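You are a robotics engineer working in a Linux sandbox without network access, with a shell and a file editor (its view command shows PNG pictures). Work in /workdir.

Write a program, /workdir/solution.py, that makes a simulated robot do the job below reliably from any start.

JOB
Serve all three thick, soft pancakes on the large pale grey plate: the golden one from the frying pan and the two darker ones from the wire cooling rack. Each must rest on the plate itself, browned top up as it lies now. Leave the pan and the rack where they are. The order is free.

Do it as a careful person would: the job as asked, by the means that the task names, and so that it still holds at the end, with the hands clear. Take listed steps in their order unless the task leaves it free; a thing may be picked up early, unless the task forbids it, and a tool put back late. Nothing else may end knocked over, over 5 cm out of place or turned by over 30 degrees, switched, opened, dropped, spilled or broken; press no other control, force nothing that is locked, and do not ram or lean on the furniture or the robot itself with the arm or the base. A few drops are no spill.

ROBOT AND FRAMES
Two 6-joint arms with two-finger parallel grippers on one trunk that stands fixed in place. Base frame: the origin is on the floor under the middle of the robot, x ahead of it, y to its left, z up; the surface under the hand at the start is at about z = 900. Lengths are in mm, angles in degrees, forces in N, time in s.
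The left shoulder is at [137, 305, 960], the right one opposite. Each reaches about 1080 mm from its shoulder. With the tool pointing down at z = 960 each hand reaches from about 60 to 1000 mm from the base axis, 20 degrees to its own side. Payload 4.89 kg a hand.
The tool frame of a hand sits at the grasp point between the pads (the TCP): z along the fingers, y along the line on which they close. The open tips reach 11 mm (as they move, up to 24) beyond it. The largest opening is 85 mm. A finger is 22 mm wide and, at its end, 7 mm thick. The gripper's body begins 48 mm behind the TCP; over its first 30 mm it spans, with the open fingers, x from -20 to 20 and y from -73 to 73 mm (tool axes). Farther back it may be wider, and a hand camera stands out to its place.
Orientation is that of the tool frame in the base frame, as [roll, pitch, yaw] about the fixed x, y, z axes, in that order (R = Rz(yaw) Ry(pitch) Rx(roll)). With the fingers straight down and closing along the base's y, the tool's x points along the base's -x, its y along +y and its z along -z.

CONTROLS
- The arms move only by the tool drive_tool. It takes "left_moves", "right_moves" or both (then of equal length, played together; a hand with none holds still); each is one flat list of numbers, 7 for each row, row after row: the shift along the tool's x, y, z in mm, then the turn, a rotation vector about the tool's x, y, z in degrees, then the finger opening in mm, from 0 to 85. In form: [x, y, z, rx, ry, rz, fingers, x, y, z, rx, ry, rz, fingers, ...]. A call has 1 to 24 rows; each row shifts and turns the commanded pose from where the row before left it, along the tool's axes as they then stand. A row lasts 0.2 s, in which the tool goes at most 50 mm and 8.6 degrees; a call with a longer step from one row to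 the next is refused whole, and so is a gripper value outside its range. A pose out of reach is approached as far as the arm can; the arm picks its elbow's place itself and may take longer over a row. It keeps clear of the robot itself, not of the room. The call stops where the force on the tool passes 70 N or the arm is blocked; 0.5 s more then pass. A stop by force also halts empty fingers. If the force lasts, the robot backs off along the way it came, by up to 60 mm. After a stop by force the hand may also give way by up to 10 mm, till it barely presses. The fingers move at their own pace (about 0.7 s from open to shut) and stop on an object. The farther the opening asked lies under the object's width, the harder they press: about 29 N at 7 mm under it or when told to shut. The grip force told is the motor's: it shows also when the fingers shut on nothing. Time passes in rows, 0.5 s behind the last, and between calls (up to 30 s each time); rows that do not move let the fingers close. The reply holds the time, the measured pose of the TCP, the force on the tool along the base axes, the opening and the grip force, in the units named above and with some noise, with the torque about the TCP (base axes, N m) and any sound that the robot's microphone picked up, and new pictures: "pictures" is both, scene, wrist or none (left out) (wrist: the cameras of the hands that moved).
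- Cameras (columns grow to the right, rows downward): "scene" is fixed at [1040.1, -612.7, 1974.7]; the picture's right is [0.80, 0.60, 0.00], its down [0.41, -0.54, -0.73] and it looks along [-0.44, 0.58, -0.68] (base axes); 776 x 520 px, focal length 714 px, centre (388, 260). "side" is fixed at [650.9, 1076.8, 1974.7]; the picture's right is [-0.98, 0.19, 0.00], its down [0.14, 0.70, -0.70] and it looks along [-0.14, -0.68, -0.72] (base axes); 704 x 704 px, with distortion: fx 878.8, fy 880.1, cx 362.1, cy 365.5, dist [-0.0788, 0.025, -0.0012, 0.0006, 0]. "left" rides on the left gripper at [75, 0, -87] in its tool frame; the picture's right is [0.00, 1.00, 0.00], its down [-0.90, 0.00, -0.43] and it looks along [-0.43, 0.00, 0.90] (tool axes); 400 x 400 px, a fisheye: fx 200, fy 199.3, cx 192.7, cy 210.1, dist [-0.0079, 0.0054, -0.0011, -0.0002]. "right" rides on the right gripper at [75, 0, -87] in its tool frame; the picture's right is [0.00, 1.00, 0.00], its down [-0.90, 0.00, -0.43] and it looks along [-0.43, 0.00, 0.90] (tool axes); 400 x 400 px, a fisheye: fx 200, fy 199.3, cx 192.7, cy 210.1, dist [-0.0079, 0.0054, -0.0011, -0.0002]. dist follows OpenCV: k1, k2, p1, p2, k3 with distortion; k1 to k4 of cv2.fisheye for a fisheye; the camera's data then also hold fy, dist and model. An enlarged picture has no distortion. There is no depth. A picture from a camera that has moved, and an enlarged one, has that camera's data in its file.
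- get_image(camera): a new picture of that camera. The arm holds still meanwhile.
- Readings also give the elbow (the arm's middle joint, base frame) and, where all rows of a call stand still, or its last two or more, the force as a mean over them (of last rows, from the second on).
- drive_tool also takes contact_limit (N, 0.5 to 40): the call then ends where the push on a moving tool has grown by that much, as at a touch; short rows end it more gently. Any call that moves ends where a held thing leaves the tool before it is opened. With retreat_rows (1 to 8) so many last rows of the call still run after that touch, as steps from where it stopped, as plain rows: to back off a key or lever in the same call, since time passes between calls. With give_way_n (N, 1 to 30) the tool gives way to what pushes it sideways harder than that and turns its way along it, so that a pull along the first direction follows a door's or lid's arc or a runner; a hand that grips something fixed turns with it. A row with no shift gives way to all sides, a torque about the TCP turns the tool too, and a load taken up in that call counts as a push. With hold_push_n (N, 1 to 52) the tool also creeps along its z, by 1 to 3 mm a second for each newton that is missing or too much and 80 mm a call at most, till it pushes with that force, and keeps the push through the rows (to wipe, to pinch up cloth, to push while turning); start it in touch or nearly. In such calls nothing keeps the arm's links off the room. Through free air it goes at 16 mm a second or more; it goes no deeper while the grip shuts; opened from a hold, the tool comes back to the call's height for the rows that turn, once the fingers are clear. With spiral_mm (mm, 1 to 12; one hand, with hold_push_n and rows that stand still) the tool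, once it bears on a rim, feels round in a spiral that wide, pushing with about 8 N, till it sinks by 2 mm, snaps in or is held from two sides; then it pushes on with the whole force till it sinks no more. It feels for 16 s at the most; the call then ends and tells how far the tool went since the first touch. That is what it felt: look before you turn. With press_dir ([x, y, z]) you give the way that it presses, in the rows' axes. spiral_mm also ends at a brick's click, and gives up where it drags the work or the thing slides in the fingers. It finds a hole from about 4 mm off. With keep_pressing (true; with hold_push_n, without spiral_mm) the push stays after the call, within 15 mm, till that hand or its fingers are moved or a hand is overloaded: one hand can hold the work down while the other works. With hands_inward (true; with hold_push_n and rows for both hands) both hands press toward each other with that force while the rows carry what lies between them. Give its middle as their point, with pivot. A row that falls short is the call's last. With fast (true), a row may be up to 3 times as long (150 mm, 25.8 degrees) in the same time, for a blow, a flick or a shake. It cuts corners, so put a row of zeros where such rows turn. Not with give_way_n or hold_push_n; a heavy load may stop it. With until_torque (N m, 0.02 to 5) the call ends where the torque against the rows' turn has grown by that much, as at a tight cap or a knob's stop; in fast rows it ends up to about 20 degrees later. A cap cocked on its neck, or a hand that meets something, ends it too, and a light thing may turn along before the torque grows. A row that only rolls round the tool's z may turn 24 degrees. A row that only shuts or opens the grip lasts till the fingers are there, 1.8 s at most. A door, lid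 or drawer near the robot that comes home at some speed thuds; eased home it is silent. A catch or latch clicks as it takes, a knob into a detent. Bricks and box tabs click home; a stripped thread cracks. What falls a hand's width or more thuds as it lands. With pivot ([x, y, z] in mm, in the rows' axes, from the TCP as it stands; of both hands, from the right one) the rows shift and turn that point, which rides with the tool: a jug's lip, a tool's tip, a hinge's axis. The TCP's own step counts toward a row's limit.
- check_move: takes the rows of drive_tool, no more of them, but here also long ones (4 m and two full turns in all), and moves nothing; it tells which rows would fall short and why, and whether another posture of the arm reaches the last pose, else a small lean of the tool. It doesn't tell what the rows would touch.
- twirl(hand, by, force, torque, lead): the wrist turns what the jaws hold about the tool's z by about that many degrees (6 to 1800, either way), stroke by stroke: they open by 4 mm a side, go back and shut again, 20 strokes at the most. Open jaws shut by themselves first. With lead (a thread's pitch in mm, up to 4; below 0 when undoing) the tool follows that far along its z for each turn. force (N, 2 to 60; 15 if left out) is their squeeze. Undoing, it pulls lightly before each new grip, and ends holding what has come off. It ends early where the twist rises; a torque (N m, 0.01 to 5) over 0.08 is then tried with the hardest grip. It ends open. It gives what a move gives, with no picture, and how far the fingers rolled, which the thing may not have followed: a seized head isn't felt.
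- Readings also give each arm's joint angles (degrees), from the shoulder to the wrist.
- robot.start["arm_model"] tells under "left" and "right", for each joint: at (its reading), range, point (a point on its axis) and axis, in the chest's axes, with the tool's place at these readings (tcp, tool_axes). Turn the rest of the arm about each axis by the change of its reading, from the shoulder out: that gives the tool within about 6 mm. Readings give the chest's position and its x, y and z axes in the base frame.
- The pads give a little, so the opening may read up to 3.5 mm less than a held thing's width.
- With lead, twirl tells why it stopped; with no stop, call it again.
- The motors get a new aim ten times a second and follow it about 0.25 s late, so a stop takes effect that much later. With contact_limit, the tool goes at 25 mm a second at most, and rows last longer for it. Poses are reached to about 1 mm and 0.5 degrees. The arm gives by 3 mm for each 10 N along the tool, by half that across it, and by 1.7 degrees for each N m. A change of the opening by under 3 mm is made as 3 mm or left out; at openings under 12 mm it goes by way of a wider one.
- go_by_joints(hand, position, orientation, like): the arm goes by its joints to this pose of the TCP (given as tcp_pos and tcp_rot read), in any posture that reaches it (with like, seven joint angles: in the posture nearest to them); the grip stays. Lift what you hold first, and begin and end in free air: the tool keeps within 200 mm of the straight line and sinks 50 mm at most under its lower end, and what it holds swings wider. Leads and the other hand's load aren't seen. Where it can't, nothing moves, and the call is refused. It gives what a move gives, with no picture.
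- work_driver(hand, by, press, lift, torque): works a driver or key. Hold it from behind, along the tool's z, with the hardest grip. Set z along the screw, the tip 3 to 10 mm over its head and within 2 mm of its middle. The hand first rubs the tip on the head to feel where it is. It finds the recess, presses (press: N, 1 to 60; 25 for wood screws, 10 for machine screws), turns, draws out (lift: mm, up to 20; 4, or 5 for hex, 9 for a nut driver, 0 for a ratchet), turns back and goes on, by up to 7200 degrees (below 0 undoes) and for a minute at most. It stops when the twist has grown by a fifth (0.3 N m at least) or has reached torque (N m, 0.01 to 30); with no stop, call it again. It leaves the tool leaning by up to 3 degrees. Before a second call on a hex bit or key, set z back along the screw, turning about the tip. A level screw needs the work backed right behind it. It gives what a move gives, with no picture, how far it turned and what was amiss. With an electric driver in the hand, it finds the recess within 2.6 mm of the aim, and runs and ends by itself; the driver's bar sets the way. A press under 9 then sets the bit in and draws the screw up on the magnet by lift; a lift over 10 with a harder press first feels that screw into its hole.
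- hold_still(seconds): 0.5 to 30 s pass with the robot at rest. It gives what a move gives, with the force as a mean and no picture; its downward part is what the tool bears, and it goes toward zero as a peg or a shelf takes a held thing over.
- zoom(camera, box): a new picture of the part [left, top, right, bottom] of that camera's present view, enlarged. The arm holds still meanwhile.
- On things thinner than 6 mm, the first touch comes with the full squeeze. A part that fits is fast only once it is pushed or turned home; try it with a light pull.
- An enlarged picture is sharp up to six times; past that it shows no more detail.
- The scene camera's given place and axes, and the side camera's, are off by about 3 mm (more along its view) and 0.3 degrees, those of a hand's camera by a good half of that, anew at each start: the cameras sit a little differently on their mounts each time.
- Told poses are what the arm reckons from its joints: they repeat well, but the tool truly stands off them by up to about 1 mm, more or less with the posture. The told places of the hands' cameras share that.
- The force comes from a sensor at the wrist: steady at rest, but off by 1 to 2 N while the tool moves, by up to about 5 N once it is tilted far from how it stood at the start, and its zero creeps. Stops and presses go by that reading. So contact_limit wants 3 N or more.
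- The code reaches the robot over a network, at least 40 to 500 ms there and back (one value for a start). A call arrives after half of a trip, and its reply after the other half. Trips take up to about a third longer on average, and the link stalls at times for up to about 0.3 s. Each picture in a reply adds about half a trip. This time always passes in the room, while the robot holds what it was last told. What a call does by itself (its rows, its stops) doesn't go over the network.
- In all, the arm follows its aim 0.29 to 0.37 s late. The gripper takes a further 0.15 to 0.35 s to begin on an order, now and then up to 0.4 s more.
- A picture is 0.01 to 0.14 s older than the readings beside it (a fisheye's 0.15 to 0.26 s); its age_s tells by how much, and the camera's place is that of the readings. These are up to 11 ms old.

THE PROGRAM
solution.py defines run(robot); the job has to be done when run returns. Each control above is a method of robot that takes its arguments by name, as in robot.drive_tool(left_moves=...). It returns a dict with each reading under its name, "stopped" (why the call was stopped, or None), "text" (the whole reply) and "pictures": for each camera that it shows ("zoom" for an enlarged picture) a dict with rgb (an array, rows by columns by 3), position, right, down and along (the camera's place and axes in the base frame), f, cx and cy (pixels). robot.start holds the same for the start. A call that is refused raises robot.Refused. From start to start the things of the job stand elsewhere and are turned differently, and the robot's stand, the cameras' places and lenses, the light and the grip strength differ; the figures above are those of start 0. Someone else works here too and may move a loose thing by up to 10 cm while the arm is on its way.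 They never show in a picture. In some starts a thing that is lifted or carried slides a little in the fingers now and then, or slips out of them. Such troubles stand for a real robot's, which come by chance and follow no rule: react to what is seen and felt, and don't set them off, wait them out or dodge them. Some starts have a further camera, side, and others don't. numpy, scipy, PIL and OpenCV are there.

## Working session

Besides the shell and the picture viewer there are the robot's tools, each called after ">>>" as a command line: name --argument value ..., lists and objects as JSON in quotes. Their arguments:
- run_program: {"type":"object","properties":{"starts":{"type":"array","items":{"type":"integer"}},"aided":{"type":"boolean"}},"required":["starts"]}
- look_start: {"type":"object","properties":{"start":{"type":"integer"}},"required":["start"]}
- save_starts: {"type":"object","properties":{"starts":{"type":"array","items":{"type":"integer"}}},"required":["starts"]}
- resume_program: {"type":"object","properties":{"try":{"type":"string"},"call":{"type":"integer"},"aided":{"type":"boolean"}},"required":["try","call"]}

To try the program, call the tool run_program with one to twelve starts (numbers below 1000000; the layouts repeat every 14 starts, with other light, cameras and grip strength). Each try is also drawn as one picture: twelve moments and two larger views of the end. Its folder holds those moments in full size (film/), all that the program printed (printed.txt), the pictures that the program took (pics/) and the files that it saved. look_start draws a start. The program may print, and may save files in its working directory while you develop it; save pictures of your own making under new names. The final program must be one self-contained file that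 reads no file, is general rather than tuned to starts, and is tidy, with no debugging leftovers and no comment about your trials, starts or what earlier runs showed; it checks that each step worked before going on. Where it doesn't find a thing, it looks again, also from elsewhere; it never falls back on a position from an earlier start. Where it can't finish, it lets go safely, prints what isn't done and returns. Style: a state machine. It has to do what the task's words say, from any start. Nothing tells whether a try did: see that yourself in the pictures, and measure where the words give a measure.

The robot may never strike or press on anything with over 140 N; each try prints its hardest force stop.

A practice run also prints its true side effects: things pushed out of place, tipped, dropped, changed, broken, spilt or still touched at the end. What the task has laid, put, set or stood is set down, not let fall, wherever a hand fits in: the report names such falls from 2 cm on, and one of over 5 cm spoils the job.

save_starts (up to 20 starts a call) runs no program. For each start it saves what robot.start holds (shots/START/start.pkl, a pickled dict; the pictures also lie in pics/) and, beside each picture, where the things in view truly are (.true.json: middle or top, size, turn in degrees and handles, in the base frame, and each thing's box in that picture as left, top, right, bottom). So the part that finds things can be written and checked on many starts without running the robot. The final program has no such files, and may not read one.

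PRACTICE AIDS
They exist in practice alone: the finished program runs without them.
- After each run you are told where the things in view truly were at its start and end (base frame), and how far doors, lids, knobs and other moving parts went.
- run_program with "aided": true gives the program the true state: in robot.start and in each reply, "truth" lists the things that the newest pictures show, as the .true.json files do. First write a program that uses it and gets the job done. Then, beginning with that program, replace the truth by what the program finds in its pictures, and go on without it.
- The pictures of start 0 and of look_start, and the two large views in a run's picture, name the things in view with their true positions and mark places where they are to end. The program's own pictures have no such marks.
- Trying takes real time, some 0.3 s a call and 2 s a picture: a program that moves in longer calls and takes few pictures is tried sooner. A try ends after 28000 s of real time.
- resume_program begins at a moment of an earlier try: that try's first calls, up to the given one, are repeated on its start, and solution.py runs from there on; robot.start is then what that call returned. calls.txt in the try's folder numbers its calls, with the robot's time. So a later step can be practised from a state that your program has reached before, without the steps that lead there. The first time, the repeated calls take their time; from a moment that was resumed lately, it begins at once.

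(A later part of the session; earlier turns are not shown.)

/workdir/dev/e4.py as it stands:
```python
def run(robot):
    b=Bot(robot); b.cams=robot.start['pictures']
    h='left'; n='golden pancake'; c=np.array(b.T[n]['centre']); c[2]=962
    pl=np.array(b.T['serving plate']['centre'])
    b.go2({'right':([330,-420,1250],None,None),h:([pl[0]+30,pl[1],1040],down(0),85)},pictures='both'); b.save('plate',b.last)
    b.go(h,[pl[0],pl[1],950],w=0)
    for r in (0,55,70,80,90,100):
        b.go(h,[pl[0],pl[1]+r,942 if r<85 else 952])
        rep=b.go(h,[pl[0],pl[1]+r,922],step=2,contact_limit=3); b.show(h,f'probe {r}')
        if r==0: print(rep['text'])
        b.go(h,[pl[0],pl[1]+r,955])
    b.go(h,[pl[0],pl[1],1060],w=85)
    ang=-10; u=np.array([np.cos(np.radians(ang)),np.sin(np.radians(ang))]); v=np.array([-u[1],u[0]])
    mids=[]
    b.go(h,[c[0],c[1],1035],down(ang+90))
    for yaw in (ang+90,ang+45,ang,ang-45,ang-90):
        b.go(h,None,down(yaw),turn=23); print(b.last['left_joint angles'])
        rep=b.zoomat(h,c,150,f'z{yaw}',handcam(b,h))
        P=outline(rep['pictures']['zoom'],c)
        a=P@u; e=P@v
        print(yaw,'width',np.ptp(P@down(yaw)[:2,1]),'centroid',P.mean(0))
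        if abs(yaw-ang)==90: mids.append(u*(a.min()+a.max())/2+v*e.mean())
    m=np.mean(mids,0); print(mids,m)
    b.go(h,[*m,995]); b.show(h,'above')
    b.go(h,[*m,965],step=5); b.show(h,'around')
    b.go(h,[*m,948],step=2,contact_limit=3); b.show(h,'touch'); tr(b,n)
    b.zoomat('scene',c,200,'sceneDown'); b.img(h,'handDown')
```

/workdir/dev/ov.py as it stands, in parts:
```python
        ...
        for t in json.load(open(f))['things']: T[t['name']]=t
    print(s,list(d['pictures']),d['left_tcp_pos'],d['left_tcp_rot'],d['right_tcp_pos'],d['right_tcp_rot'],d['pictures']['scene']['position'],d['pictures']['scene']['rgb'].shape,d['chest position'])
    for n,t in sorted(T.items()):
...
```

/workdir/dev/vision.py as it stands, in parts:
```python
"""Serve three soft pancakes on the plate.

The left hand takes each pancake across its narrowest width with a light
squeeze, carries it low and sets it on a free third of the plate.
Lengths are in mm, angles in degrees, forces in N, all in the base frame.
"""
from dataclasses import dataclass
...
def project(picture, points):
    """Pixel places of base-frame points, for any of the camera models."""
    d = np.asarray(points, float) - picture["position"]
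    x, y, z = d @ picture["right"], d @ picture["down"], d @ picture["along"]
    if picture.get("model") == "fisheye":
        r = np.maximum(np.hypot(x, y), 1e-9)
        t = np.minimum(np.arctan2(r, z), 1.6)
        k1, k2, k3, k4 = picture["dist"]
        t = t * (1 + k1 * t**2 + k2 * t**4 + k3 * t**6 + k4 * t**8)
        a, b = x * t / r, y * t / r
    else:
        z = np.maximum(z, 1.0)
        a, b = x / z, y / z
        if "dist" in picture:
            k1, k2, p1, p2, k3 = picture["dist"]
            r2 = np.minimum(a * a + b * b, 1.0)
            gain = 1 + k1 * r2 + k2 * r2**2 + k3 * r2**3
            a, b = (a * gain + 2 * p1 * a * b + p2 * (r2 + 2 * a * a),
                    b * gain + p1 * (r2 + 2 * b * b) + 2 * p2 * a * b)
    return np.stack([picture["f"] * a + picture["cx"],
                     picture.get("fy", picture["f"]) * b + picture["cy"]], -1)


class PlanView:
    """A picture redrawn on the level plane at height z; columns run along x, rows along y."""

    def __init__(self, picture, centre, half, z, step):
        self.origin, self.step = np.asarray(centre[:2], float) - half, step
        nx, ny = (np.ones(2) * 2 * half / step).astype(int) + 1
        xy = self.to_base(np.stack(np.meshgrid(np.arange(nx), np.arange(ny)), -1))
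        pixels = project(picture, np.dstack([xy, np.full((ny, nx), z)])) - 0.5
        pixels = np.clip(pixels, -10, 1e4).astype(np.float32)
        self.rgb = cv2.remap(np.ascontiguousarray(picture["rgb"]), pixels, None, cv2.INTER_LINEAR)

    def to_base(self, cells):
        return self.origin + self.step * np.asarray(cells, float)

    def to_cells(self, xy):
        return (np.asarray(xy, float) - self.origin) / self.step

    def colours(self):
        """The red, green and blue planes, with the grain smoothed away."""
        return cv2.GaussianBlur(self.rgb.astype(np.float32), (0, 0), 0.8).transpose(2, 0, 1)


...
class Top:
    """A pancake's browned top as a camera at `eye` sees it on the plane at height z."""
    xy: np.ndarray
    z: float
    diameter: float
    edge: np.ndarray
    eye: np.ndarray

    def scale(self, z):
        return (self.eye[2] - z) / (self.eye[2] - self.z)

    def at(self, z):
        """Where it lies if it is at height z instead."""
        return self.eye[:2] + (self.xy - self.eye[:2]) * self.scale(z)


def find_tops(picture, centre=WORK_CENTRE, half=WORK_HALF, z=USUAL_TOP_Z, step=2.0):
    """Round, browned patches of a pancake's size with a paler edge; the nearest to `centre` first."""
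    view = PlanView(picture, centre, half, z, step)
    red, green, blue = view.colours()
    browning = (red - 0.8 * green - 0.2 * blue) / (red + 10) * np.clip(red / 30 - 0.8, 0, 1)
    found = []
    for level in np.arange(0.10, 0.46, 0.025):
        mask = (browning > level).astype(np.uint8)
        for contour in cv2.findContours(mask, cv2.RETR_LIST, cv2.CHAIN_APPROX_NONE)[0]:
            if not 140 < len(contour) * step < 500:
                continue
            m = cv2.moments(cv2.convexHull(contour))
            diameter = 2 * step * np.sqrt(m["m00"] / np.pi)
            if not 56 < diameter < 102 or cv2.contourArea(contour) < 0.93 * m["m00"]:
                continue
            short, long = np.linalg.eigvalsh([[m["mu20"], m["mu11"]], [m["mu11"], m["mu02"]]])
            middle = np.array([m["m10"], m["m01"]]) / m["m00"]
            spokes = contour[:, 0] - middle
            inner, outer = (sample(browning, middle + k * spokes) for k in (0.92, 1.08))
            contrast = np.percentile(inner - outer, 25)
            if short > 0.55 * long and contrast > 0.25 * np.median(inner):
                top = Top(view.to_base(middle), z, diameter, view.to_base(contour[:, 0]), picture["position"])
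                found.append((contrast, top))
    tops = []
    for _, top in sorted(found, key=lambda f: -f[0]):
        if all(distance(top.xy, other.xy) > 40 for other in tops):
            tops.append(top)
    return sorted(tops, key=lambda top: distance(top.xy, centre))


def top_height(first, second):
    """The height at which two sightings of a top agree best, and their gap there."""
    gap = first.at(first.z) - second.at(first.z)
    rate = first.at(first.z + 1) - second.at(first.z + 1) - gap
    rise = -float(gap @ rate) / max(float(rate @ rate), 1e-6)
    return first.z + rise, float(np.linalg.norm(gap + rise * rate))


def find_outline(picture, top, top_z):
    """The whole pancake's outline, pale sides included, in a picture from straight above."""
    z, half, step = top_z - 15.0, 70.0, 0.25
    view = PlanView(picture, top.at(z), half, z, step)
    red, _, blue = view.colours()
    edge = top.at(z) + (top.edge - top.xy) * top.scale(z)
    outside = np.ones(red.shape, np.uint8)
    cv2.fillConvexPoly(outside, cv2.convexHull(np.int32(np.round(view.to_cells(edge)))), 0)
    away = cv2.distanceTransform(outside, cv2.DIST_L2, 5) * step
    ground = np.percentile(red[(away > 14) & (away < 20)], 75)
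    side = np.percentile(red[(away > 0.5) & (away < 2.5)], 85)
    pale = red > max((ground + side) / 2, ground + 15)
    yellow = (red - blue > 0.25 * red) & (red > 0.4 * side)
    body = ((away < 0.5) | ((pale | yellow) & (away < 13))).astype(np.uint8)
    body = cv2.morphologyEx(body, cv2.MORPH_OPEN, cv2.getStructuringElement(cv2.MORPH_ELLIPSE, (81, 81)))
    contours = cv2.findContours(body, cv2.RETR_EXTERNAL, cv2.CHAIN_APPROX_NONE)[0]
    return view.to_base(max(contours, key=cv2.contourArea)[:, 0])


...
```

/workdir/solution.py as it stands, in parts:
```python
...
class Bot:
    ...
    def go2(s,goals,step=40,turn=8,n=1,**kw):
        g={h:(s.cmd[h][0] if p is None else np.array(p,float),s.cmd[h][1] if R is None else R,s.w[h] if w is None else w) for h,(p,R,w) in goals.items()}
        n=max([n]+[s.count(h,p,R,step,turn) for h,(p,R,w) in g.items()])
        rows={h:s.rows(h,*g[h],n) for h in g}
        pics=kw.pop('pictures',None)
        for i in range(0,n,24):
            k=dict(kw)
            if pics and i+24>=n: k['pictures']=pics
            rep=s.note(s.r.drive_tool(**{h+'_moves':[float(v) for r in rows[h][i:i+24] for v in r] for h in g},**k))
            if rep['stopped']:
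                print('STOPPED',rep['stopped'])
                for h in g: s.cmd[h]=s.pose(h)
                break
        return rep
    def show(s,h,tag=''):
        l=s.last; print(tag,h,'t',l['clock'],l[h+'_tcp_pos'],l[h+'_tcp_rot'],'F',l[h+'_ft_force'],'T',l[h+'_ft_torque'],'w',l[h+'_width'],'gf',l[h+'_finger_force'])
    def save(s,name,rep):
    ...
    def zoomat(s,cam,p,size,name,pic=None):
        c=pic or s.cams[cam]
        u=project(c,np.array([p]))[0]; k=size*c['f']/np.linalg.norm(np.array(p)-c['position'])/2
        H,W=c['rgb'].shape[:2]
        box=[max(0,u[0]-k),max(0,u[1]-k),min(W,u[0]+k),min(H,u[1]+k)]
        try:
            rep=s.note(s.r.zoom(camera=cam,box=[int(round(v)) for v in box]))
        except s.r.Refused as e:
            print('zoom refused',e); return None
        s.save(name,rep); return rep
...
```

```bash
cd /workdir; cat > dev/main.py <<'E'
"""Serve three soft pancakes on the plate.

The left hand takes each pancake across its narrowest width with a light
squeeze, carries it low and sets it on a free third of the plate.
Lengths are in mm, angles in degrees, forces in N, all in the base frame.
"""
from dataclasses import dataclass
from enum import Enum, auto

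import cv2
import numpy as np
from scipy.spatial.transform import Rotation

# The things of the job.
COUNTER_Z = 900.0
PLATE_RADIUS = 115.5
PLATE_RIM_Z = COUNTER_Z + 24.0
PLATE_FLOOR_Z = COUNTER_Z + 6.0
HOB_Z = COUNTER_Z + 30.0
PAN_RIM_Z = COUNTER_Z + 87.0
PANCAKES = 3
PANCAKE_RADIUS = 45.0
PANCAKE_HEIGHT = 36.0
USUAL_TOP_Z = COUNTER_Z + 60.0
SERVED_TOP_Z = PLATE_FLOOR_Z + PANCAKE_HEIGHT + 2.0

# The part of the counter that is looked over, and hand places to search it from.
WORK_CENTRE = np.array([620.0, 250.0])
WORK_HALF = np.array([450.0, 600.0])
LOOKOUTS = ((560.0, 0.0), (760.0, 450.0), (520.0, 620.0), (540.0, 280.0), (740.0, 120.0))
LOOKOUT_Z = COUNTER_Z + 240.0
LOOK_Z = COUNTER_Z + 160.0
IDLE_HAND_PLACE = (330.0, -520.0, COUNTER_Z + 350.0)

# The arrangement on the plate: distances and bearings from its middle.
RING = 56.0
RING_LIMITS = (42.0, 72.0)
FIRST_CHOICE_BEARINGS = (120.0, -120.0, 0.0)

# The grip.
OPEN = 85.0
SQUEEZE = 0.75
HOLD_FORCE = 0.45
DENT_FORCE = 4.5
TOUCH_FORCE = 3.5
SAG = 6.0


# ---------------------------------------------------------------- geometry

def unit(degrees):
    a = np.radians(degrees)
    return np.stack([np.cos(a), np.sin(a)], -1)


def bearing(v):
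    return float(np.degrees(np.arctan2(v[1], v[0])))


def distance(a, b):
    return float(np.hypot(a[0] - b[0], a[1] - b[1]))


def wrap(degrees, about=0.0):
    return (degrees - about + 180.0) % 360.0 - 180.0 + about


def project(picture, points):
    """Pixel places of base-frame points, for any of the camera models."""
    d = np.asarray(points, float) - picture["position"]
    x, y, z = d @ picture["right"], d @ picture["down"], d @ picture["along"]
    if picture.get("model") == "fisheye":
        r = np.maximum(np.hypot(x, y), 1e-9)
        t = np.minimum(np.arctan2(r, z), 1.6)
        k1, k2, k3, k4 = picture["dist"]
        t = t * (1 + k1 * t**2 + k2 * t**4 + k3 * t**6 + k4 * t**8)
        a, b = x * t / r, y * t / r
    else:
        z = np.maximum(z, 1.0)
        a, b = x / z, y / z
        if "dist" in picture:
            k1, k2, p1, p2, k3 = picture["dist"]
            r2 = np.minimum(a * a + b * b, 1.0)
            gain = 1 + k1 * r2 + k2 * r2**2 + k3 * r2**3
            a, b = (a * gain + 2 * p1 * a * b + p2 * (r2 + 2 * a * a),
                    b * gain + p1 * (r2 + 2 * b * b) + 2 * p2 * a * b)
    return np.stack([picture["f"] * a + picture["cx"],
                     picture.get("fy", picture["f"]) * b + picture["cy"]], -1)


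class PlanView:
    """A picture redrawn on the level plane at height z; columns run along x, rows along y."""

    def __init__(self, picture, centre, half, z, step):
        self.origin, self.step = np.asarray(centre[:2], float) - half, step
        nx, ny = (np.ones(2) * 2 * half / step).astype(int) + 1
        xy = self.to_base(np.stack(np.meshgrid(np.arange(nx), np.arange(ny)), -1))
        pixels = project(picture, np.dstack([xy, np.full((ny, nx), z)])) - 0.5
        pixels = np.clip(pixels, -10, 1e4).astype(np.float32)
        self.rgb = cv2.remap(np.ascontiguousarray(picture["rgb"]), pixels, None, cv2.INTER_LINEAR)

    def to_base(self, cells):
        return self.origin + self.step * np.asarray(cells, float)

    def to_cells(self, xy):
        return (np.asarray(xy, float) - self.origin) / self.step

    def colours(self):
        """The red, green and blue planes, with the grain smoothed away."""
        return cv2.split(cv2.GaussianBlur(self.rgb.astype(np.float32), (0, 0), 0.8))


def sample(plane, cells):
    return cv2.remap(plane, np.float32(cells)[None], None, cv2.INTER_LINEAR)[0]


# ------------------------------------------------------------------ vision

@dataclass(eq=False)
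class Top:
    """A pancake's browned top as a camera at `eye` sees it on the plane at height z."""
    xy: np.ndarray
    z: float
    edge: np.ndarray
    eye: np.ndarray

    def scale(self, z):
        return (self.eye[2] - z) / (self.eye[2] - self.z)

    def at(self, z):
        """Where it lies if it is at height z instead."""
        return self.eye[:2] + (self.xy - self.eye[:2]) * self.scale(z)


def find_tops(picture, centre=WORK_CENTRE, half=WORK_HALF, z=USUAL_TOP_Z, step=2.0):
    """Round, browned patches of a pancake's size with a paler edge; the nearest to `centre` first."""
    view = PlanView(picture, centre, half, z, step)
    red, green, blue = view.colours()
    browning = (red - 0.8 * green - 0.2 * blue) / (red + 10) * np.clip(red / 30 - 0.8, 0, 1)
    found = []
    for level in np.arange(0.10, 0.46, 0.025):
        mask = (browning > level).astype(np.uint8)
        for contour in cv2.findContours(mask, cv2.RETR_LIST, cv2.CHAIN_APPROX_NONE)[0]:
            if not 140 < len(contour) * step < 500:
                continue
            m = cv2.moments(cv2.convexHull(contour))
            diameter = 2 * step * np.sqrt(m["m00"] / np.pi)
            if not 56 < diameter < 102 or cv2.contourArea(contour) < 0.93 * m["m00"]:
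                continue
            short, long = np.linalg.eigvalsh([[m["mu20"], m["mu11"]], [m["mu11"], m["mu02"]]])
            middle = np.array([m["m10"], m["m01"]]) / m["m00"]
            spokes = contour[:, 0] - middle
            inner, outer = (sample(browning, middle + k * spokes) for k in (0.92, 1.08))
            contrast = np.percentile(inner - outer, 25)
            if short > 0.55 * long and contrast > 0.25 * np.median(inner):
                top = Top(view.to_base(middle), z, view.to_base(contour[:, 0]), picture["position"])
                found.append((contrast, top))
    tops = []
    for _, top in sorted(found, key=lambda f: -f[0]):
        if all(distance(top.xy, other.xy) > 40 for other in tops):
            tops.append(top)
    return sorted(tops, key=lambda top: distance(top.xy, centre))


def top_height(first, second):
    """The height at which two sightings of a top agree best, and their gap there."""
    gap = first.at(first.z) - second.at(first.z)
    rate = first.at(first.z + 1) - second.at(first.z + 1) - gap
    rise = -float(gap @ rate) / max(float(rate @ rate), 1e-6)
    return first.z + rise, float(np.linalg.norm(gap + rise * rate))


def find_outline(picture, top, top_z):
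    """The whole pancake's outline, pale sides included, in a picture from straight above."""
    z, step = top_z - 15.0, 0.25
    view = PlanView(picture, top.at(z), 70.0, z, step)
    red, _, blue = view.colours()
    edge = view.to_cells(top.at(z) + (top.edge - top.xy) * top.scale(z))
    outside = np.ones(red.shape, np.uint8)
    cv2.fillConvexPoly(outside, cv2.convexHull(np.int32(np.round(edge))), 0)
    away = cv2.distanceTransform(outside, cv2.DIST_L2, 5) * step
    ground = np.percentile(red[(away > 14) & (away < 20)], 75)
    side = np.percentile(red[(away > 0.5) & (away < 2.5)], 85)
    pale = red > max((ground + side) / 2, ground + 15)
    yellow = (red - blue > 0.25 * red) & (red > 0.4 * side)
    body = ((away < 0.5) | ((pale | yellow) & (away < 13))).astype(np.uint8)
    disc = cv2.getStructuringElement(cv2.MORPH_ELLIPSE, (81, 81))
    body = cv2.morphologyEx(body, cv2.MORPH_OPEN, disc)
    contours = cv2.findContours(body, cv2.RETR_EXTERNAL, cv2.CHAIN_APPROX_NONE)[0]
    return view.to_base(max(contours, key=cv2.contourArea)[:, 0])


def find_plate(picture, centre=WORK_CENTRE, half=WORK_HALF):
    """The middle of a circle of the plate's size with a smooth, pale band inside it, or None."""
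    step = 1.5
    view = PlanView(picture, centre, half, PLATE_RIM_Z, step)
    light = np.min(view.colours(), 0)
    gx, gy = cv2.Sobel(light, cv2.CV_32F, 1, 0), cv2.Sobel(light, cv2.CV_32F, 0, 1)
    smooth = cv2.blur(np.hypot(gx, gy), (3, 3)) < 0.18 * light
    glazed = np.float32(smooth & (light > 0.5 * np.percentile(light, 99)))

    rows, cols = np.nonzero(cv2.Canny(np.int16(gx), np.int16(gy), 16, 32, L2gradient=True))
    normals = np.stack([gx[rows, cols], gy[rows, cols]], 1)
    normals /= np.linalg.norm(normals, axis=1, keepdims=True)
    normals = np.vstack([normals, -normals])
    points = np.tile(np.stack([cols, rows], 1), (2, 1)).astype(float)
    inner = np.clip(np.round(points + normals * 10 / step), 0, np.array(light.shape[::-1]) - 1)
    keep = glazed[inner[:, 1].astype(int), inner[:, 0].astype(int)] > 0
    points, normals = points[keep], normals[keep]

    radius = PLATE_RADIUS / step
    bins = [np.arange(n + 1) - 0.5 for n in light.shape[::-1]]
    votes = cv2.GaussianBlur(np.histogram2d(*(points + radius * normals).T, bins)[0], (0, 0), 3)
    middle = np.array(np.unravel_index(votes.argmax(), votes.shape), float)
    for slack in (7.0, 4.0, 2.5, 2.0):
        inward = middle - points
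        reach = np.linalg.norm(inward, axis=1)
        facing = (inward * normals).sum(1) > 0.95 * reach
        rim = points[facing & (abs(reach - radius) < slack / step)]
        if len(rim) < 60:
            return None
        fit = np.linalg.lstsq(np.c_[2 * rim, np.ones(len(rim))], (rim**2).sum(1), rcond=None)[0]
        middle, radius = fit[:2], np.sqrt(fit[2] + fit[:2] @ fit[:2])
    arc_seen = 3 * len(np.unique(np.degrees(np.arctan2(*(rim - middle).T)) // 3))
    LOG("plate", view.to_base(middle), arc_seen, radius * step)  #DEV
    if arc_seen < 140 or abs(radius * step - PLATE_RADIUS) > 8:
        return None
    return view.to_base(middle)


# ---------------------------------------------------------------- planning

def span(outline, direction):
    """The outline's width along a direction, and the middle of its bounding box turned that way."""
    axes = unit(np.array([direction, direction + 90.0]))
    along = outline @ axes.T
    return float(np.ptp(along[:, 0])), (along.min(0) + along.max(0)) / 2 @ axes


def closing_direction(outline, neighbours, failed):
    """The narrowest way across a pancake that leaves room for both fingers and has not failed."""
    def cost(direction):
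        width, middle = span(outline, direction)
        fingers = [middle + side * (OPEN / 2 + 10) * unit(direction) for side in (-1, 1)]
        crowding = sum(max(0.0, PANCAKE_RADIUS + 16 - distance(finger, neighbour))
                       for finger in fingers for neighbour in neighbours)
        repeats = sum(abs(wrap(2 * (direction - old))) < 60 for old in failed)
        return width + crowding + 8 * repeats
    return min(np.arange(0.0, 180.0, 3.0), key=cost)


def well_placed(offsets):
    """Those offsets from the plate's middle, taken in order, that lie clear and leave room."""
    inside = [offset for offset in offsets if np.hypot(*offset) < RING_LIMITS[1]]
    gaps = [distance(a, b) for i, a in enumerate(inside) for b in inside[:i]]
    if len(inside) == PANCAKES and min(gaps) > 1.7 * PANCAKE_RADIUS:
        return inside
    placed = []
    for offset in inside:
        angles = [abs(wrap(bearing(offset) - bearing(other))) for other in placed]
        apart = all(distance(offset, other) > 1.7 * PANCAKE_RADIUS for other in placed)
        if np.hypot(*offset) > RING_LIMITS[0] and apart and all(a < 145 for a in angles):
            placed.append(offset)
    return placed


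def free_spot(served):
    """The offset from the plate's middle for the next pancake: a third of a turn from the others."""
    wish = FIRST_CHOICE_BEARINGS[min(len(served), PANCAKES - 1)]

    def cost(angle):
        spacing = sum((abs(wrap(angle - bearing(other))) - 120)**2 for other in served)
        return spacing + 0.1 * abs(wrap(angle - wish))
    way = unit(min(np.arange(-180.0, 180.0), key=cost))
    for ring in RING + np.arange(8.0):
        if all(distance(ring * way, other) > 2 * PANCAKE_RADIUS + 3 for other in served):
            break
    return ring * way


# -------------------------------------------------------------------- hand

class Stopped(Exception):
    """A move ended before its last row."""


class Hand:
    """One arm with its fingers pointing down; at yaw 0 they close along y."""

    ARM_LENGTH = 800.0
    WRIST_SIDE, WRIST_AHEAD, WRIST_UP = 133.0, 100.0, 242.0
    ROLL_LIMIT = 168.0
    ROWS_PER_CALL = 24
    TURN_PER_ROW = 7.5

    def __init__(self, robot, side):
        self.robot, self.side = robot, side
        self.reading = robot.start
        self.opening = min(OPEN, self.read("width"))
        self.shoulder = np.add(robot.start["arm_model"][side]["point"][0], robot.start["chest position"])
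        self.lens = robot.start["pictures"][side]
        self.mount = {key: self.rotation.T @ self.lens[key] for key in ("right", "down", "along")}
        self.eye = self.rotation.T @ (self.lens["position"] - self.position)
        self.eye_error = np.zeros(3)

    def read(self, name):
        return self.reading[f"{self.side}_{name}"]

    @property
    def position(self):
        return np.array(self.read("tcp_pos"), float)

    @property
    def rotation(self):
        return Rotation.from_euler("xyz", self.read("tcp_rot"), degrees=True).as_matrix()

    @property
    def yaw(self):
        joints = self.read("joint angles")
        return wrap(bearing(-self.rotation[:, 0]), joints[-1] - joints[0])

    @staticmethod
    def tip_length(opening):
        """How far the fingertips reach beyond the TCP; they swing outward as they close."""
        return float(np.sqrt(57.15**2 - (opening / 2 - 5.2)**2) - 32.3)

    def arm_plane(self, xy):
        """The arm's heading, and how far along it the tool is, with the tool at xy."""
        span_ = max(distance(xy, self.shoulder), self.WRIST_SIDE + 1)
        heading = bearing(xy[:2] - self.shoulder[:2]) + np.degrees(np.arcsin(self.WRIST_SIDE / span_))
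        return heading, np.sqrt(span_**2 - self.WRIST_SIDE**2)

    def lean(self, place):
        """The least outward lean of the tool with which the arm reaches the place."""
        ahead = self.arm_plane(place)[1]
        for lean in np.arange(0.0, 30.5, 0.5):
            cos, sin = unit(lean)
            out = ahead - self.WRIST_UP * sin - self.WRIST_AHEAD * cos
            up = place[2] - self.shoulder[2] + self.WRIST_UP * cos - self.WRIST_AHEAD * sin
            if np.hypot(out, up) < self.ARM_LENGTH:
                break
        return lean

    def can_grip_at(self, xy):
        return self.lean(np.array([*xy, USUAL_TOP_Z])) < 14 and self.arm_plane(xy)[1] > 120

    def attitude(self, place, yaw):
        axis = np.append(unit(self.arm_plane(place)[0] - 90), 0)
        lean = Rotation.from_rotvec(self.lean(place) * axis, degrees=True)
        return (lean * Rotation.from_euler("xyz", [180, 0, 180 + yaw], degrees=True)).as_matrix()

    def possible_yaw(self, xy, yaws, near):
        """Of these yaws the one closest to `near` that the wrist allows at xy, else the next best."""
        heading = self.arm_plane(xy)[0]
        yaws = wrap(np.array(yaws, float), heading)
        allowed = np.clip(yaws, heading - self.ROLL_LIMIT, heading + self.ROLL_LIMIT)
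        return float(allowed[np.argmin(abs(allowed - near) + 100 * abs(allowed - yaws))])

    def drive(self, rows, **options):
        for first in range(0, len(rows), self.ROWS_PER_CALL):
            moves = [float(v) for row in rows[first:first + self.ROWS_PER_CALL] for v in row]
            self.reading = self.robot.drive_tool(**{f"{self.side}_moves": moves}, **options)
            if self.reading["stopped"]:
                raise Stopped(self.reading["stopped"])

    def rows_to(self, place, yaw, step):
        """Rows along the straight way to a pose, eased in and out when they are long."""
        start, start_yaw = self.position, self.yaw
        turn = abs(yaw - start_yaw) + 3 * abs(self.lean(place) - self.lean(start))
        count = int(np.ceil(max(np.linalg.norm(place - start) / step, turn / self.TURN_PER_ROW, 1)))
        ramp = [1 / 3, 2 / 3] if step > 5 and count > 1 else []
        shares = np.cumsum(ramp + [1.0] * (count - len(ramp)) + ramp[::-1]) / count
        rows, position, rotation = [], start, self.rotation
        for share in shares:
            goal = start + share * (place - start)
            attitude = self.attitude(goal, start_yaw + share * (yaw - start_yaw))
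            twist = Rotation.from_matrix(rotation.T @ attitude).as_rotvec(degrees=True)
            twist *= min(1.0, 8.5 / max(np.linalg.norm(twist), 1e-9))
            rows.append([*(rotation.T @ (goal - position)), *twist, self.opening])
            position, rotation = goal, rotation @ Rotation.from_rotvec(twist, degrees=True).as_matrix()
        return rows

    def move(self, xy=None, z=None, yaw=None, step=45.0, **options):
        """Go straight to a pose, at most `step` a row; what is left out stays as it is."""
        place = self.position
        if xy is not None:
            place[:2] = xy
        if z is not None:
            place[2] = z
        self.drive(self.rows_to(place, self.yaw if yaw is None else yaw, step), **options)

    def travel(self, xy, z, yaw=None):
        """Move above everything on the counter."""
        if self.position[2] < LOOK_Z - 15:
            self.move(z=LOOK_Z, step=25.0)
        self.move(xy, z, yaw)

    def feel_down(self, xy, z, step):
        """Sink toward height z; True if something stopped the hand on the way."""
        try:
            self.move(xy, z, step=step, contact_limit=TOUCH_FORCE)
        except Stopped:
            return True
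        return False

    def set_fingers(self, opening, rise=0.0):
        rows = [[0, 0, -rise, 0, 0, 0, self.opening]] if rise else []
        self.opening = opening
        self.drive(rows + [[0, 0, 0, 0, 0, 0, opening]])

    def feels_load(self):
        """Whether the fingers press on something; the faint force is read up to three times."""
        for _ in range(2):
            if self.read("finger_force") > HOLD_FORCE:
                break
            self.reading = self.robot.hold_still(seconds=0.5)
        return self.read("finger_force") > HOLD_FORCE

    def sees_load(self):
        """Whether the picture shows a pancake's colour between the fingers."""
        grid = np.array([[x, y, 0.0] for x in range(-10, 25, 5) for y in range(-15, 20, 5)])
        picture = self.picture()
        pixels = project(picture, self.position + grid @ self.rotation.T)
        red, _, blue = sample(np.float32(picture["rgb"]), pixels).T
        return np.mean(red - blue > 0.25 * red + 5) > 0.6

    def put_camera_over(self, xy, yaw):
        yaw = self.possible_yaw(xy + self.eye[0] * unit(yaw), [yaw], yaw)
        place = np.array([*xy, LOOK_Z])
        for _ in range(4):
            place[:2] = xy - (self.attitude(place, yaw) @ self.eye)[:2]
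        self.travel(place[:2], LOOK_Z, yaw)

    def corrected(self, picture):
        return {**picture, "position": picture["position"] - self.rotation @ self.eye_error}

    def picture(self):
        return self.corrected(self.robot.get_image(camera=self.side)["pictures"][self.side])

    def close_up(self, place, half):
        """An enlarged picture of what lies within `half` of the place."""
        camera = {**self.lens, "position": self.position + self.rotation @ self.eye,
                  **{key: self.rotation @ axis for key, axis in self.mount.items()}}
        ring = np.c_[half * unit(np.arange(0, 360, 30)), np.zeros(12)] + place
        pixels = np.clip(project(camera, ring), 0, camera["rgb"].shape[1::-1])
        box = [int(v) for v in (*pixels.min(0), *pixels.max(0))]
        return self.corrected(self.robot.zoom(camera=self.side, box=box)["pictures"]["zoom"])


# ----------------------------------------------------------- state machine

class State(Enum):
    MAKE_ROOM = auto()
    FIND_PLATE = auto()
    CHECK_PLATE = auto()
    CHOOSE = auto()
    SEARCH = auto()
    APPROACH = auto()
    CALIBRATE = auto()
    MEASURE = auto()
    STRADDLE = auto()
    GRIP = auto()
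    CARRY = auto()
    AIM = auto()
    SET_DOWN = auto()
    RECOVER = auto()
    PUT_BACK = auto()
    FINISH = auto()
    END = auto()


@dataclass
class Pick:
    """What is known of the pancake that is being fetched."""
    xy: np.ndarray
    neighbours: tuple = ()
    direction: float = 0.0
    width: float = OPEN
    top_z: float = USUAL_TOP_Z
    floor_z: float = COUNTER_Z


class Server:
    MAX_STEPS = 200
    MAX_APPROACHES = 16

    def __init__(self, robot):
        self.robot = robot
        self.hand = Hand(robot, "left")
        self.room_cameras = [name for name in ("scene", "side") if name in robot.start["pictures"]]
        self.plate = None
        self.served = []        # offsets from the plate's middle
        self.sightings = []     # places where a pancake still seems to wait
        self.dismissed = []     # places where a close look showed none
        self.failed_grips = []  # (place, closing direction)
        self.lookouts = list(LOOKOUTS)
        self.pick = None
        self.spot = None
        self.holding = False
        self.calibrated = False
        self.approaches = 0

    def run(self):
        state, steps = State.MAKE_ROOM, 0
        while state is not State.END:
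            steps += 1
            if steps > self.MAX_STEPS:
                state = State.FINISH
            LOG("==", state.name)  #DEV
            try:
                state = getattr(self, state.name.lower())()
            except (Stopped, self.robot.Refused) as trouble:
                print(f"{state.name} was interrupted: {trouble}")
                state = State.END if state is State.FINISH else State.RECOVER
        missing = PANCAKES - len(self.served)
        if self.plate is None:
            print("Not done: the plate was not found.")
        elif missing:
            print(f"Not done: {missing} of {PANCAKES} pancakes not seen lying on the plate.")
        else:
            print("All three pancakes lie side by side on the plate.")

    # Helpers.

    def room_pictures(self):
        for name in self.room_cameras:
            yield self.robot.get_image(camera=name)["pictures"][name]

    def note_sightings(self, picture):
        for top in find_tops(picture):
            known = self.sightings + self.dismissed
            if all(distance(top.xy, place) > 65 for place in known) and self.hand.can_grip_at(top.xy):
                if self.plate is None or distance(top.xy, self.plate) > PLATE_RADIUS:
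                    self.sightings.append(top.xy)

    def tops_on_plate(self, picture):
        """Offsets of the pancakes on or at the plate; those that were served before come first."""
        tops = find_tops(picture, self.plate, PLATE_RADIUS + 100, SERVED_TOP_Z, 1.0)
        offsets = [top.xy - self.plate for top in tops if distance(top.xy, self.plate) < PLATE_RADIUS + 30]
        return sorted(offsets, key=lambda o: min((distance(o, old) for old in self.served), default=0))

    def look_closely(self):
        """A close-up of the pancake to be fetched and its top in it, or None for that."""
        picture = self.hand.close_up(np.array([*self.pick.xy, self.pick.top_z]), 72.0)
        tops = find_tops(picture, self.pick.xy, 80.0, self.pick.top_z, 0.5)
        return picture, tops[0] if tops else None

    def grip_failed(self, why):
        print(f"Trying again: {why}.")
        self.failed_grips.append((self.pick.xy, self.pick.direction))
        self.calibrated = False
        self.hand.set_fingers(OPEN)
        self.holding = False
        self.hand.move(z=LOOK_Z, step=15.0)
        return State.APPROACH

    def carry_height(self, obstacle_z):
        return obstacle_z + 10 + SAG + self.hand.tip_length(self.hand.opening)

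    def hover_height(self):
        return self.carry_height(SERVED_TOP_Z + 3 if self.served else PLATE_RIM_Z + 6)

    def go_over_spot(self, z):
        """Bring the pancake over the free spot, the fingers beside it and the camera over the plate."""
        offset = free_spot(self.served)
        self.spot = self.plate + offset
        yaw = self.hand.possible_yaw(self.spot, [bearing(offset)], self.hand.yaw)
        self.hand.move(self.spot, z, yaw, step=28.0)

    def lay_down(self, xy, floor_z):
        z = floor_z + SAG + self.hand.tip_length(self.hand.opening)
        for _ in range(2):
            if not self.hand.feel_down(xy, z, 5.0) or self.hand.position[2] < z + 6:
                break
        self.hand.set_fingers(OPEN)
        self.holding = False
        self.hand.move(z=LOOK_Z, step=18.0)

    # States.

    def make_room(self):
        pictures = self.robot.start["pictures"]
        for name in (*self.room_cameras, "left", "right"):
            if self.plate is None:
                self.plate = find_plate(pictures[name])
            self.note_sightings(pictures[name])
        Hand(self.robot, "right").travel(IDLE_HAND_PLACE[:2], IDLE_HAND_PLACE[2])
        self.hand.opening = OPEN
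        return State.FIND_PLATE if self.plate is None else State.CHECK_PLATE

    def find_plate(self):
        missed_at, self.plate = self.plate, None
        for picture in self.room_pictures():
            plate = find_plate(picture)
            if plate is not None and (missed_at is None or distance(plate, missed_at) > 30):
                self.plate = plate
                return State.CHECK_PLATE
        return State.SEARCH

    def check_plate(self):
        self.hand.put_camera_over(self.plate, self.hand.yaw)
        picture = self.hand.picture()
        plate = find_plate(picture, self.plate, 260.0)
        if plate is None:
            return State.FIND_PLATE
        off_centre, self.plate = distance(plate, self.plate) > 40, plate
        if off_centre:
            return State.CHECK_PLATE
        offsets = self.tops_on_plate(picture)
        self.served = well_placed(offsets)
        LOG("offsets", offsets, "served", len(self.served))  #DEV
        if len(self.served) == PANCAKES:
            return State.FINISH
        astray = [plate + o for o in offsets if all(o is not other for other in self.served)]
        self.sightings = astray + [s for s in self.sightings if distance(s, plate) > PLATE_RADIUS + 30]
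        self.note_sightings(picture)
        return State.CHOOSE

    def choose(self):
        if len(self.sightings) + len(self.served) < PANCAKES:
            for picture in self.room_pictures():
                self.note_sightings(picture)
        if not self.sightings:
            return State.SEARCH
        # Nearest first, so that none is carried over one that waits; the hob's comes last.
        self.sightings.sort(key=lambda s: (s[0] > self.plate[0] + 220, distance(s, self.plate)))
        LOG("sightings", self.sightings)  #DEV
        self.pick = Pick(self.sightings.pop(0))
        return State.APPROACH

    def search(self):
        if not self.lookouts:
            return State.FINISH
        self.hand.travel(self.lookouts.pop(0), LOOKOUT_Z, 0.0)
        picture = self.hand.picture()
        self.dismissed = []
        if self.plate is None:
            self.plate = find_plate(picture)
            return State.SEARCH if self.plate is None else State.CHECK_PLATE
        self.note_sightings(picture)
        return State.CHOOSE if self.sightings else State.CHECK_PLATE

    def approach(self):
        self.approaches += 1
        if self.approaches > self.MAX_APPROACHES:
            return State.FINISH
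        pick = self.pick
        yaw = self.hand.possible_yaw(pick.xy, [-90, 90], self.hand.yaw)
        for _ in range(3):
            self.hand.put_camera_over(pick.xy, yaw)
            tops = find_tops(self.hand.picture(), pick.xy, 200.0, pick.top_z, 1.0)
            waiting = [top for top in tops if distance(top.xy, pick.xy) < 140 and
                       all(distance(top.xy, self.plate + o) > 35 for o in self.served)]
            if not waiting:
                yaw = -yaw
                continue
            centred, pick.xy = distance(waiting[0].xy, pick.xy) < 8, waiting[0].xy
            if centred:
                pick.neighbours = tuple(top.xy for top in tops if top is not waiting[0])
                self.sightings = [s for s in self.sightings if distance(s, pick.xy) > 55]
                return State.MEASURE if self.calibrated else State.CALIBRATE
        self.dismissed.append(pick.xy)
        return State.CHECK_PLATE

    def calibrate(self):
        """Half a turn of the hand reverses its camera's mounting error, which shows that error."""
        _, first = self.look_closely()
        self.hand.put_camera_over(self.pick.xy, -self.hand.yaw)
        _, second = self.look_closely()
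        if first is None or second is None:
            return State.APPROACH
        error = self.hand.eye_error + self.hand.rotation.T @ np.append((second.xy - first.xy) / 2, 0)
        LOG("eye error", error)  #DEV
        if np.linalg.norm(error) > 9:
            return State.APPROACH
        self.hand.eye_error, self.calibrated = error, True
        return State.MEASURE

    def measure(self):
        """The outline from straight above; the height from a second look with the fingers in place."""
        hand, pick = self.hand, self.pick
        picture, top = self.look_closely()
        if top is None or distance(top.xy, pick.xy) > 15:
            return State.APPROACH
        outline = find_outline(picture, top, pick.top_z)
        failed = [direction for place, direction in self.failed_grips if distance(place, pick.xy) < 30]
        pick.direction = closing_direction(outline, pick.neighbours, failed[1:])
        yaws = [pick.direction - 90, pick.direction + 90]
        yaw = hand.possible_yaw(pick.xy, yaws, bearing(free_spot(self.served)))
        hand.move(span(outline, pick.direction)[1], LOOK_Z - 15, yaw)
        _, again = self.look_closely()
        if again is None:
            return State.APPROACH
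        top_z, gap = top_height(top, again)
        LOG("top_z", top_z, "gap", gap)  #DEV
        if gap > 4 or not COUNTER_Z + 20 < top_z < PAN_RIM_Z + 12:
            return State.APPROACH
        pick.top_z = top_z
        pick.width, pick.xy = span(find_outline(picture, top, top_z), pick.direction)
        LOG("pick", pick.xy, pick.direction, pick.width)  #DEV
        return State.STRADDLE

    def straddle(self):
        """Lower the open fingers round the pancake until their tips feel what it lies on."""
        hand, pick = self.hand, self.pick
        tip = hand.tip_length(OPEN)
        floor_z = pick.top_z - PANCAKE_HEIGHT
        hand.move(pick.xy, pick.top_z + tip + 14, step=20.0)
        touched = hand.feel_down(pick.xy, floor_z + tip + 10, 4.0)
        for _ in range(3):
            before = hand.position[2]
            touched = hand.feel_down(pick.xy, floor_z + tip - 14, 2.0)
            if not touched or before - hand.position[2] < 2 or hand.position[2] - tip < floor_z + 2:
                break
        pick.floor_z = hand.position[2] - tip
        LOG("floor", pick.floor_z, "expected", floor_z)  #DEV
        if not touched or pick.floor_z > floor_z + 15:
            return self.grip_failed("the fingers did not come down beside the pancake")
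        return State.GRIP

    def grip(self):
        """Squeeze in steps with the tips kept just off the ground, then lift a little."""
        hand, pick = self.hand, self.pick
        self.holding = True
        for opening in np.linspace(OPEN, SQUEEZE * np.clip(pick.width, 76, 90), 4)[1:]:
            hand.set_fingers(opening, pick.floor_z + 1 + hand.tip_length(opening) - hand.position[2])
            if hand.read("finger_force") > DENT_FORCE:
                break
        hand.move(z=hand.position[2] + 22, step=8.0)
        if not hand.feels_load():
            hand.feel_down(None, hand.position[2] - 12, 4.0)
            return self.grip_failed("the pancake did not come up")
        return State.CARRY

    def carry(self):
        pick = self.pick
        ground = PAN_RIM_Z if pick.floor_z > HOB_Z else pick.floor_z
        way = np.linspace(pick.xy, self.plate + free_spot(self.served), 40)
        if any(distance(p, n) < 2 * PANCAKE_RADIUS + 5 for p in way[1:] for n in pick.neighbours):
            ground = max(ground, pick.floor_z + PANCAKE_HEIGHT + 4)
        z = max(self.carry_height(ground), self.hover_height())
        if z > self.hand.position[2] + 3:
            self.hand.move(z=z, step=14.0)
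        self.go_over_spot(z)
        if z > self.hover_height() + 15:
            self.hand.move(z=self.hover_height(), step=16.0)
        return State.AIM

    def aim(self):
        """Look at the plate past the held pancake until the hand hangs over a free spot."""
        for _ in range(5):
            if not self.hand.feels_load():
                return State.RECOVER
            picture = self.hand.picture()
            plate = find_plate(picture, self.plate, 260.0)
            seen_from_hand = plate is not None
            if not seen_from_hand:
                plates = (find_plate(p) for p in self.room_pictures())
                plate = next((p for p in plates if p is not None), None)
            if plate is None:
                break
            self.plate = plate
            offsets = [o for o in self.tops_on_plate(picture) if np.hypot(*o) < RING_LIMITS[1] + 10]
            LOG("aim offsets", offsets)  #DEV
            if self.served and len(offsets) == len(self.served):
                self.served = offsets
            self.spot = plate + free_spot(self.served)
            if seen_from_hand and distance(self.spot, self.hand.position) < 10:
                return State.SET_DOWN
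            self.go_over_spot(self.hover_height())
        return State.PUT_BACK

    def set_down(self):
        if distance(self.spot, self.hand.position) > 2:
            self.hand.move(self.spot)
        self.lay_down(self.spot, PLATE_FLOOR_Z)
        self.lookouts = list(LOOKOUTS)
        return State.CHECK_PLATE

    def recover(self):
        """After an interrupted move: go on if the pancake is still held, else look for it anew."""
        if self.holding and self.hand.feels_load():
            return State.CARRY
        self.hand.move(z=max(LOOK_Z, self.hand.position[2]), step=20.0)
        if self.holding and self.hand.sees_load():
            return State.PUT_BACK
        if self.holding:
            print("The pancake has left the fingers; looking for it.")
        self.hand.set_fingers(OPEN)
        self.holding, self.dismissed = False, []
        return State.FIND_PLATE if self.plate is None else State.CHECK_PLATE

    def put_back(self):
        """Return the held pancake to where it was taken from."""
        z = self.carry_height(PAN_RIM_Z if self.pick.floor_z > HOB_Z else USUAL_TOP_Z)
        self.hand.move(z=z, step=14.0)
        yaw = self.hand.possible_yaw(self.pick.xy, [self.hand.yaw], self.hand.yaw)
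        self.hand.move(self.pick.xy, z, yaw, step=28.0)
        self.lay_down(self.pick.xy, self.pick.floor_z)
        return State.CHECK_PLATE

    def finish(self):
        if self.holding:
            self.put_back()
        self.hand.move(z=LOOKOUT_Z)
        return State.END


def run(robot):
    Server(robot).run()
E
cat > dev/shim.py <<'E'


import pickle as _pk
np.set_printoptions(precision=1, suppress=True)
_log = []
def LOG(*a):
    _log.append(" ".join(f"{x:.1f}" if isinstance(x, float) else str(x) for x in a))
class _Spy:
    def __init__(s, r):
        s._r = r; s.start = r.start; s.Refused = r.Refused; s.n = 0; s.T = {}; s.pics = []
    def __getattr__(s, name):
        f = getattr(s._r, name)
        def call(**kw):
            rep = f(**kw); s.n += 1
            t = ""
            for x in rep.get("truth") or []:
                if "pancake" in x["name"] or x["name"] in ("serving plate", "cooling rack", "frying pan"):
                    v = [int(k) for k in x["centre"]] + [int(x.get("top_z", 0))]
                    if s.T.get(x["name"]) != v: t += f" {x['name'][:5]}{v}"
                    s.T[x["name"]] = v
            if "left_tcp_pos" in rep:
                LOG(f"  {s.n} t{rep['clock']}", rep["left_tcp_pos"], "q6", rep["left_joint angles"][-1], "Fz", rep["left_ft_force"][2], "w", rep["left_width"], "gf", rep["left_finger_force"], t, (rep["stopped"] or "")[:110])
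            else: LOG(f"  {s.n} {name} {kw.get('camera')}", t)
            st = [l for l in _log if l.startswith("==")][-1][3:]
            for c, p in (rep.get("pictures") or {}).items(): s.pics.append((s.n, st, c, dict(p), dict(s.T)))
            return rep
        return call
def run(robot):
    spy = _Spy(robot)
    try:
        Server(spy).run()
    finally:
        open("log.txt", "w").write("\n".join(_log) + "\n")
        _pk.dump(spy.pics, open("pics.pkl", "wb"))
E
cat > dev/build.sh <<'E'
cd /workdir
if [ "$1" = final ]; then grep -v '#DEV' dev/main.py > solution.py; else cat dev/main.py dev/shim.py $1 > solution.py; fi
python -m py_compile solution.py
E
sh dev/build.sh
```

```text
(no output)
```

>>> run_program --starts '[3,4]' --aided true

```text
start 3: the program ran to its end; ended at 143 s after 81 calls; force stops 0; side effects: none; picture: runs/010_start3/film.png
truly, at the start (base frame, mm): large dark pancake middle [481.0, 91.0, 931.0]; serving plate middle [495.0, 461.0, 912.0], turned -14.0 degrees; golden pancake middle [849.0, 509.0, 960.0]; small dark pancake middle [480.0, -31.0, 929.0]; cooling rack middle [480.0, 30.0, 908.0], turned 0.0 degrees; oven temperature dial middle [337.0, 465.0, 806.0], turned to 0.0 degrees (shut 0.0, open 260.0)
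truly, at the end (base frame, mm): large dark pancake middle [470.0, 512.0, 924.0]; serving plate middle [495.0, 461.0, 912.0], turned -14.0 degrees; golden pancake middle [548.0, 464.0, 924.0]; small dark pancake middle [463.0, 415.0, 921.0]; front right knob middle [677.0, 515.0, 916.0], turned to 0.0 degrees (shut 0.0, open 160.0); back right knob middle [677.0, 595.0, 916.0], turned to 0.0 degrees (shut 0.0, open 160.0); back left knob middle [677.0, 675.0, 916.0], turned to 0.0 degrees (shut 0.0, open 160.0); frying pan middle [942.0, 493.0, 977.0], turned -4.0 degrees; front left knob middle [677.0, 755.0, 916.0], turned to 0.0 degrees (shut 0.0, open 160.0); oven temperature dial middle [337.0, 465.0, 806.0], turned to 0.0 degrees (shut 0.0, open 260.0); right pan support middle [932.0, 497.0, 921.0], turned -90.0 degrees
truly, parts that move: oven temperature dial turns from 0 (shut) to 260 (open) degrees: 0 at the start, 0 to 0 on the way, 0 at the end; front right knob turns from 0 (shut) to 160 (open) degrees: 0 at the start, 0 to 0 on the way, 0 at the end; back right knob turns from 0 (shut) to 160 (open) degrees: 0 at the start, 0 to 0 on the way, 0 at the end; back left knob turns from 0 (shut) to 160 (open) degrees: 0 at the start, 0 to 0 on the way, 0 at the end; front left knob turns from 0 (shut) to 160 (open) degrees: 0 at the start, 0 to 0 on the way, 0 at the end; top kitchen unit drawer slides from 0 (shut) to 475 (open) mm: 0 at the start, 0 to 0 on the way, 0 at the end; second kitchen unit drawer slides from 0 (shut) to 475 (open) mm: 0 at the start, 0 to 0 on the way, 0 at the end; oven mode dial turns from 0 (shut) to 270 (open) degrees: 0 at the start, 0 to 0 on the way, 0 at the end
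All three pancakes lie side by side on the plate.

start 4: the program ran to its end; ended at 135 s after 77 calls; force stops 0; side effects: none; picture: runs/010_start4/film.png
truly, at the start (base frame, mm): large dark pancake middle [531.0, -9.0, 931.0]; serving plate middle [555.0, 412.0, 912.0], turned 105.0 degrees; golden pancake middle [899.0, 409.0, 960.0]; small dark pancake middle [530.0, -131.0, 929.0]; cooling rack middle [530.0, -70.0, 908.0], turned 0.0 degrees
truly, at the end (base frame, mm): large dark pancake middle [527.0, 457.0, 923.0]; serving plate middle [555.0, 412.0, 912.0], turned 105.0 degrees; golden pancake middle [610.0, 416.0, 924.0]; small dark pancake middle [528.0, 364.0, 921.0]; front right knob middle [727.0, 415.0, 916.0], turned to 0.0 degrees (shut 0.0, open 160.0); back right knob middle [727.0, 495.0, 916.0], turned to 0.0 degrees (shut 0.0, open 160.0); back left knob middle [727.0, 575.0, 916.0], turned to 0.0 degrees (shut 0.0, open 160.0); front left knob middle [727.0, 655.0, 916.0], turned to 0.0 degrees (shut 0.0, open 160.0); frying pan middle [992.0, 393.0, 977.0], turned -4.0 degrees; small burner cap middle [875.0, 668.0, 923.0], turned -90.0 degrees; oven temperature dial middle [387.0, 365.0, 806.0], turned to 0.0 degrees (shut 0.0, open 260.0); right pan support middle [982.0, 397.0, 921.0], turned -90.0 degrees
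truly, parts that move: front right knob turns from 0 (shut) to 160 (open) degrees: 0 at the start, 0 to 0 on the way, 0 at the end; back right knob turns from 0 (shut) to 160 (open) degrees: 0 at the start, 0 to 0 on the way, 0 at the end; back left knob turns from 0 (shut) to 160 (open) degrees: 0 at the start, 0 to 0 on the way, 0 at the end; front left knob turns from 0 (shut) to 160 (open) degrees: 0 at the start, 0 to 0 on the way, 0 at the end; oven temperature dial turns from 0 (shut) to 260 (open) degrees: 0 at the start, 0 to 0 on the way, 0 at the end; top kitchen unit drawer slides from 0 (shut) to 475 (open) mm: 0 at the start, 0 to 0 on the way, 0 at the end; second kitchen unit drawer slides from 0 (shut) to 475 (open) mm: 0 at the start, 0 to 0 on the way, 0 at the end; oven mode dial turns from 0 (shut) to 270 (open) degrees: 0 at the start, 0 to 0 on the way, 0 at the end
All three pancakes lie side by side on the plate.
```

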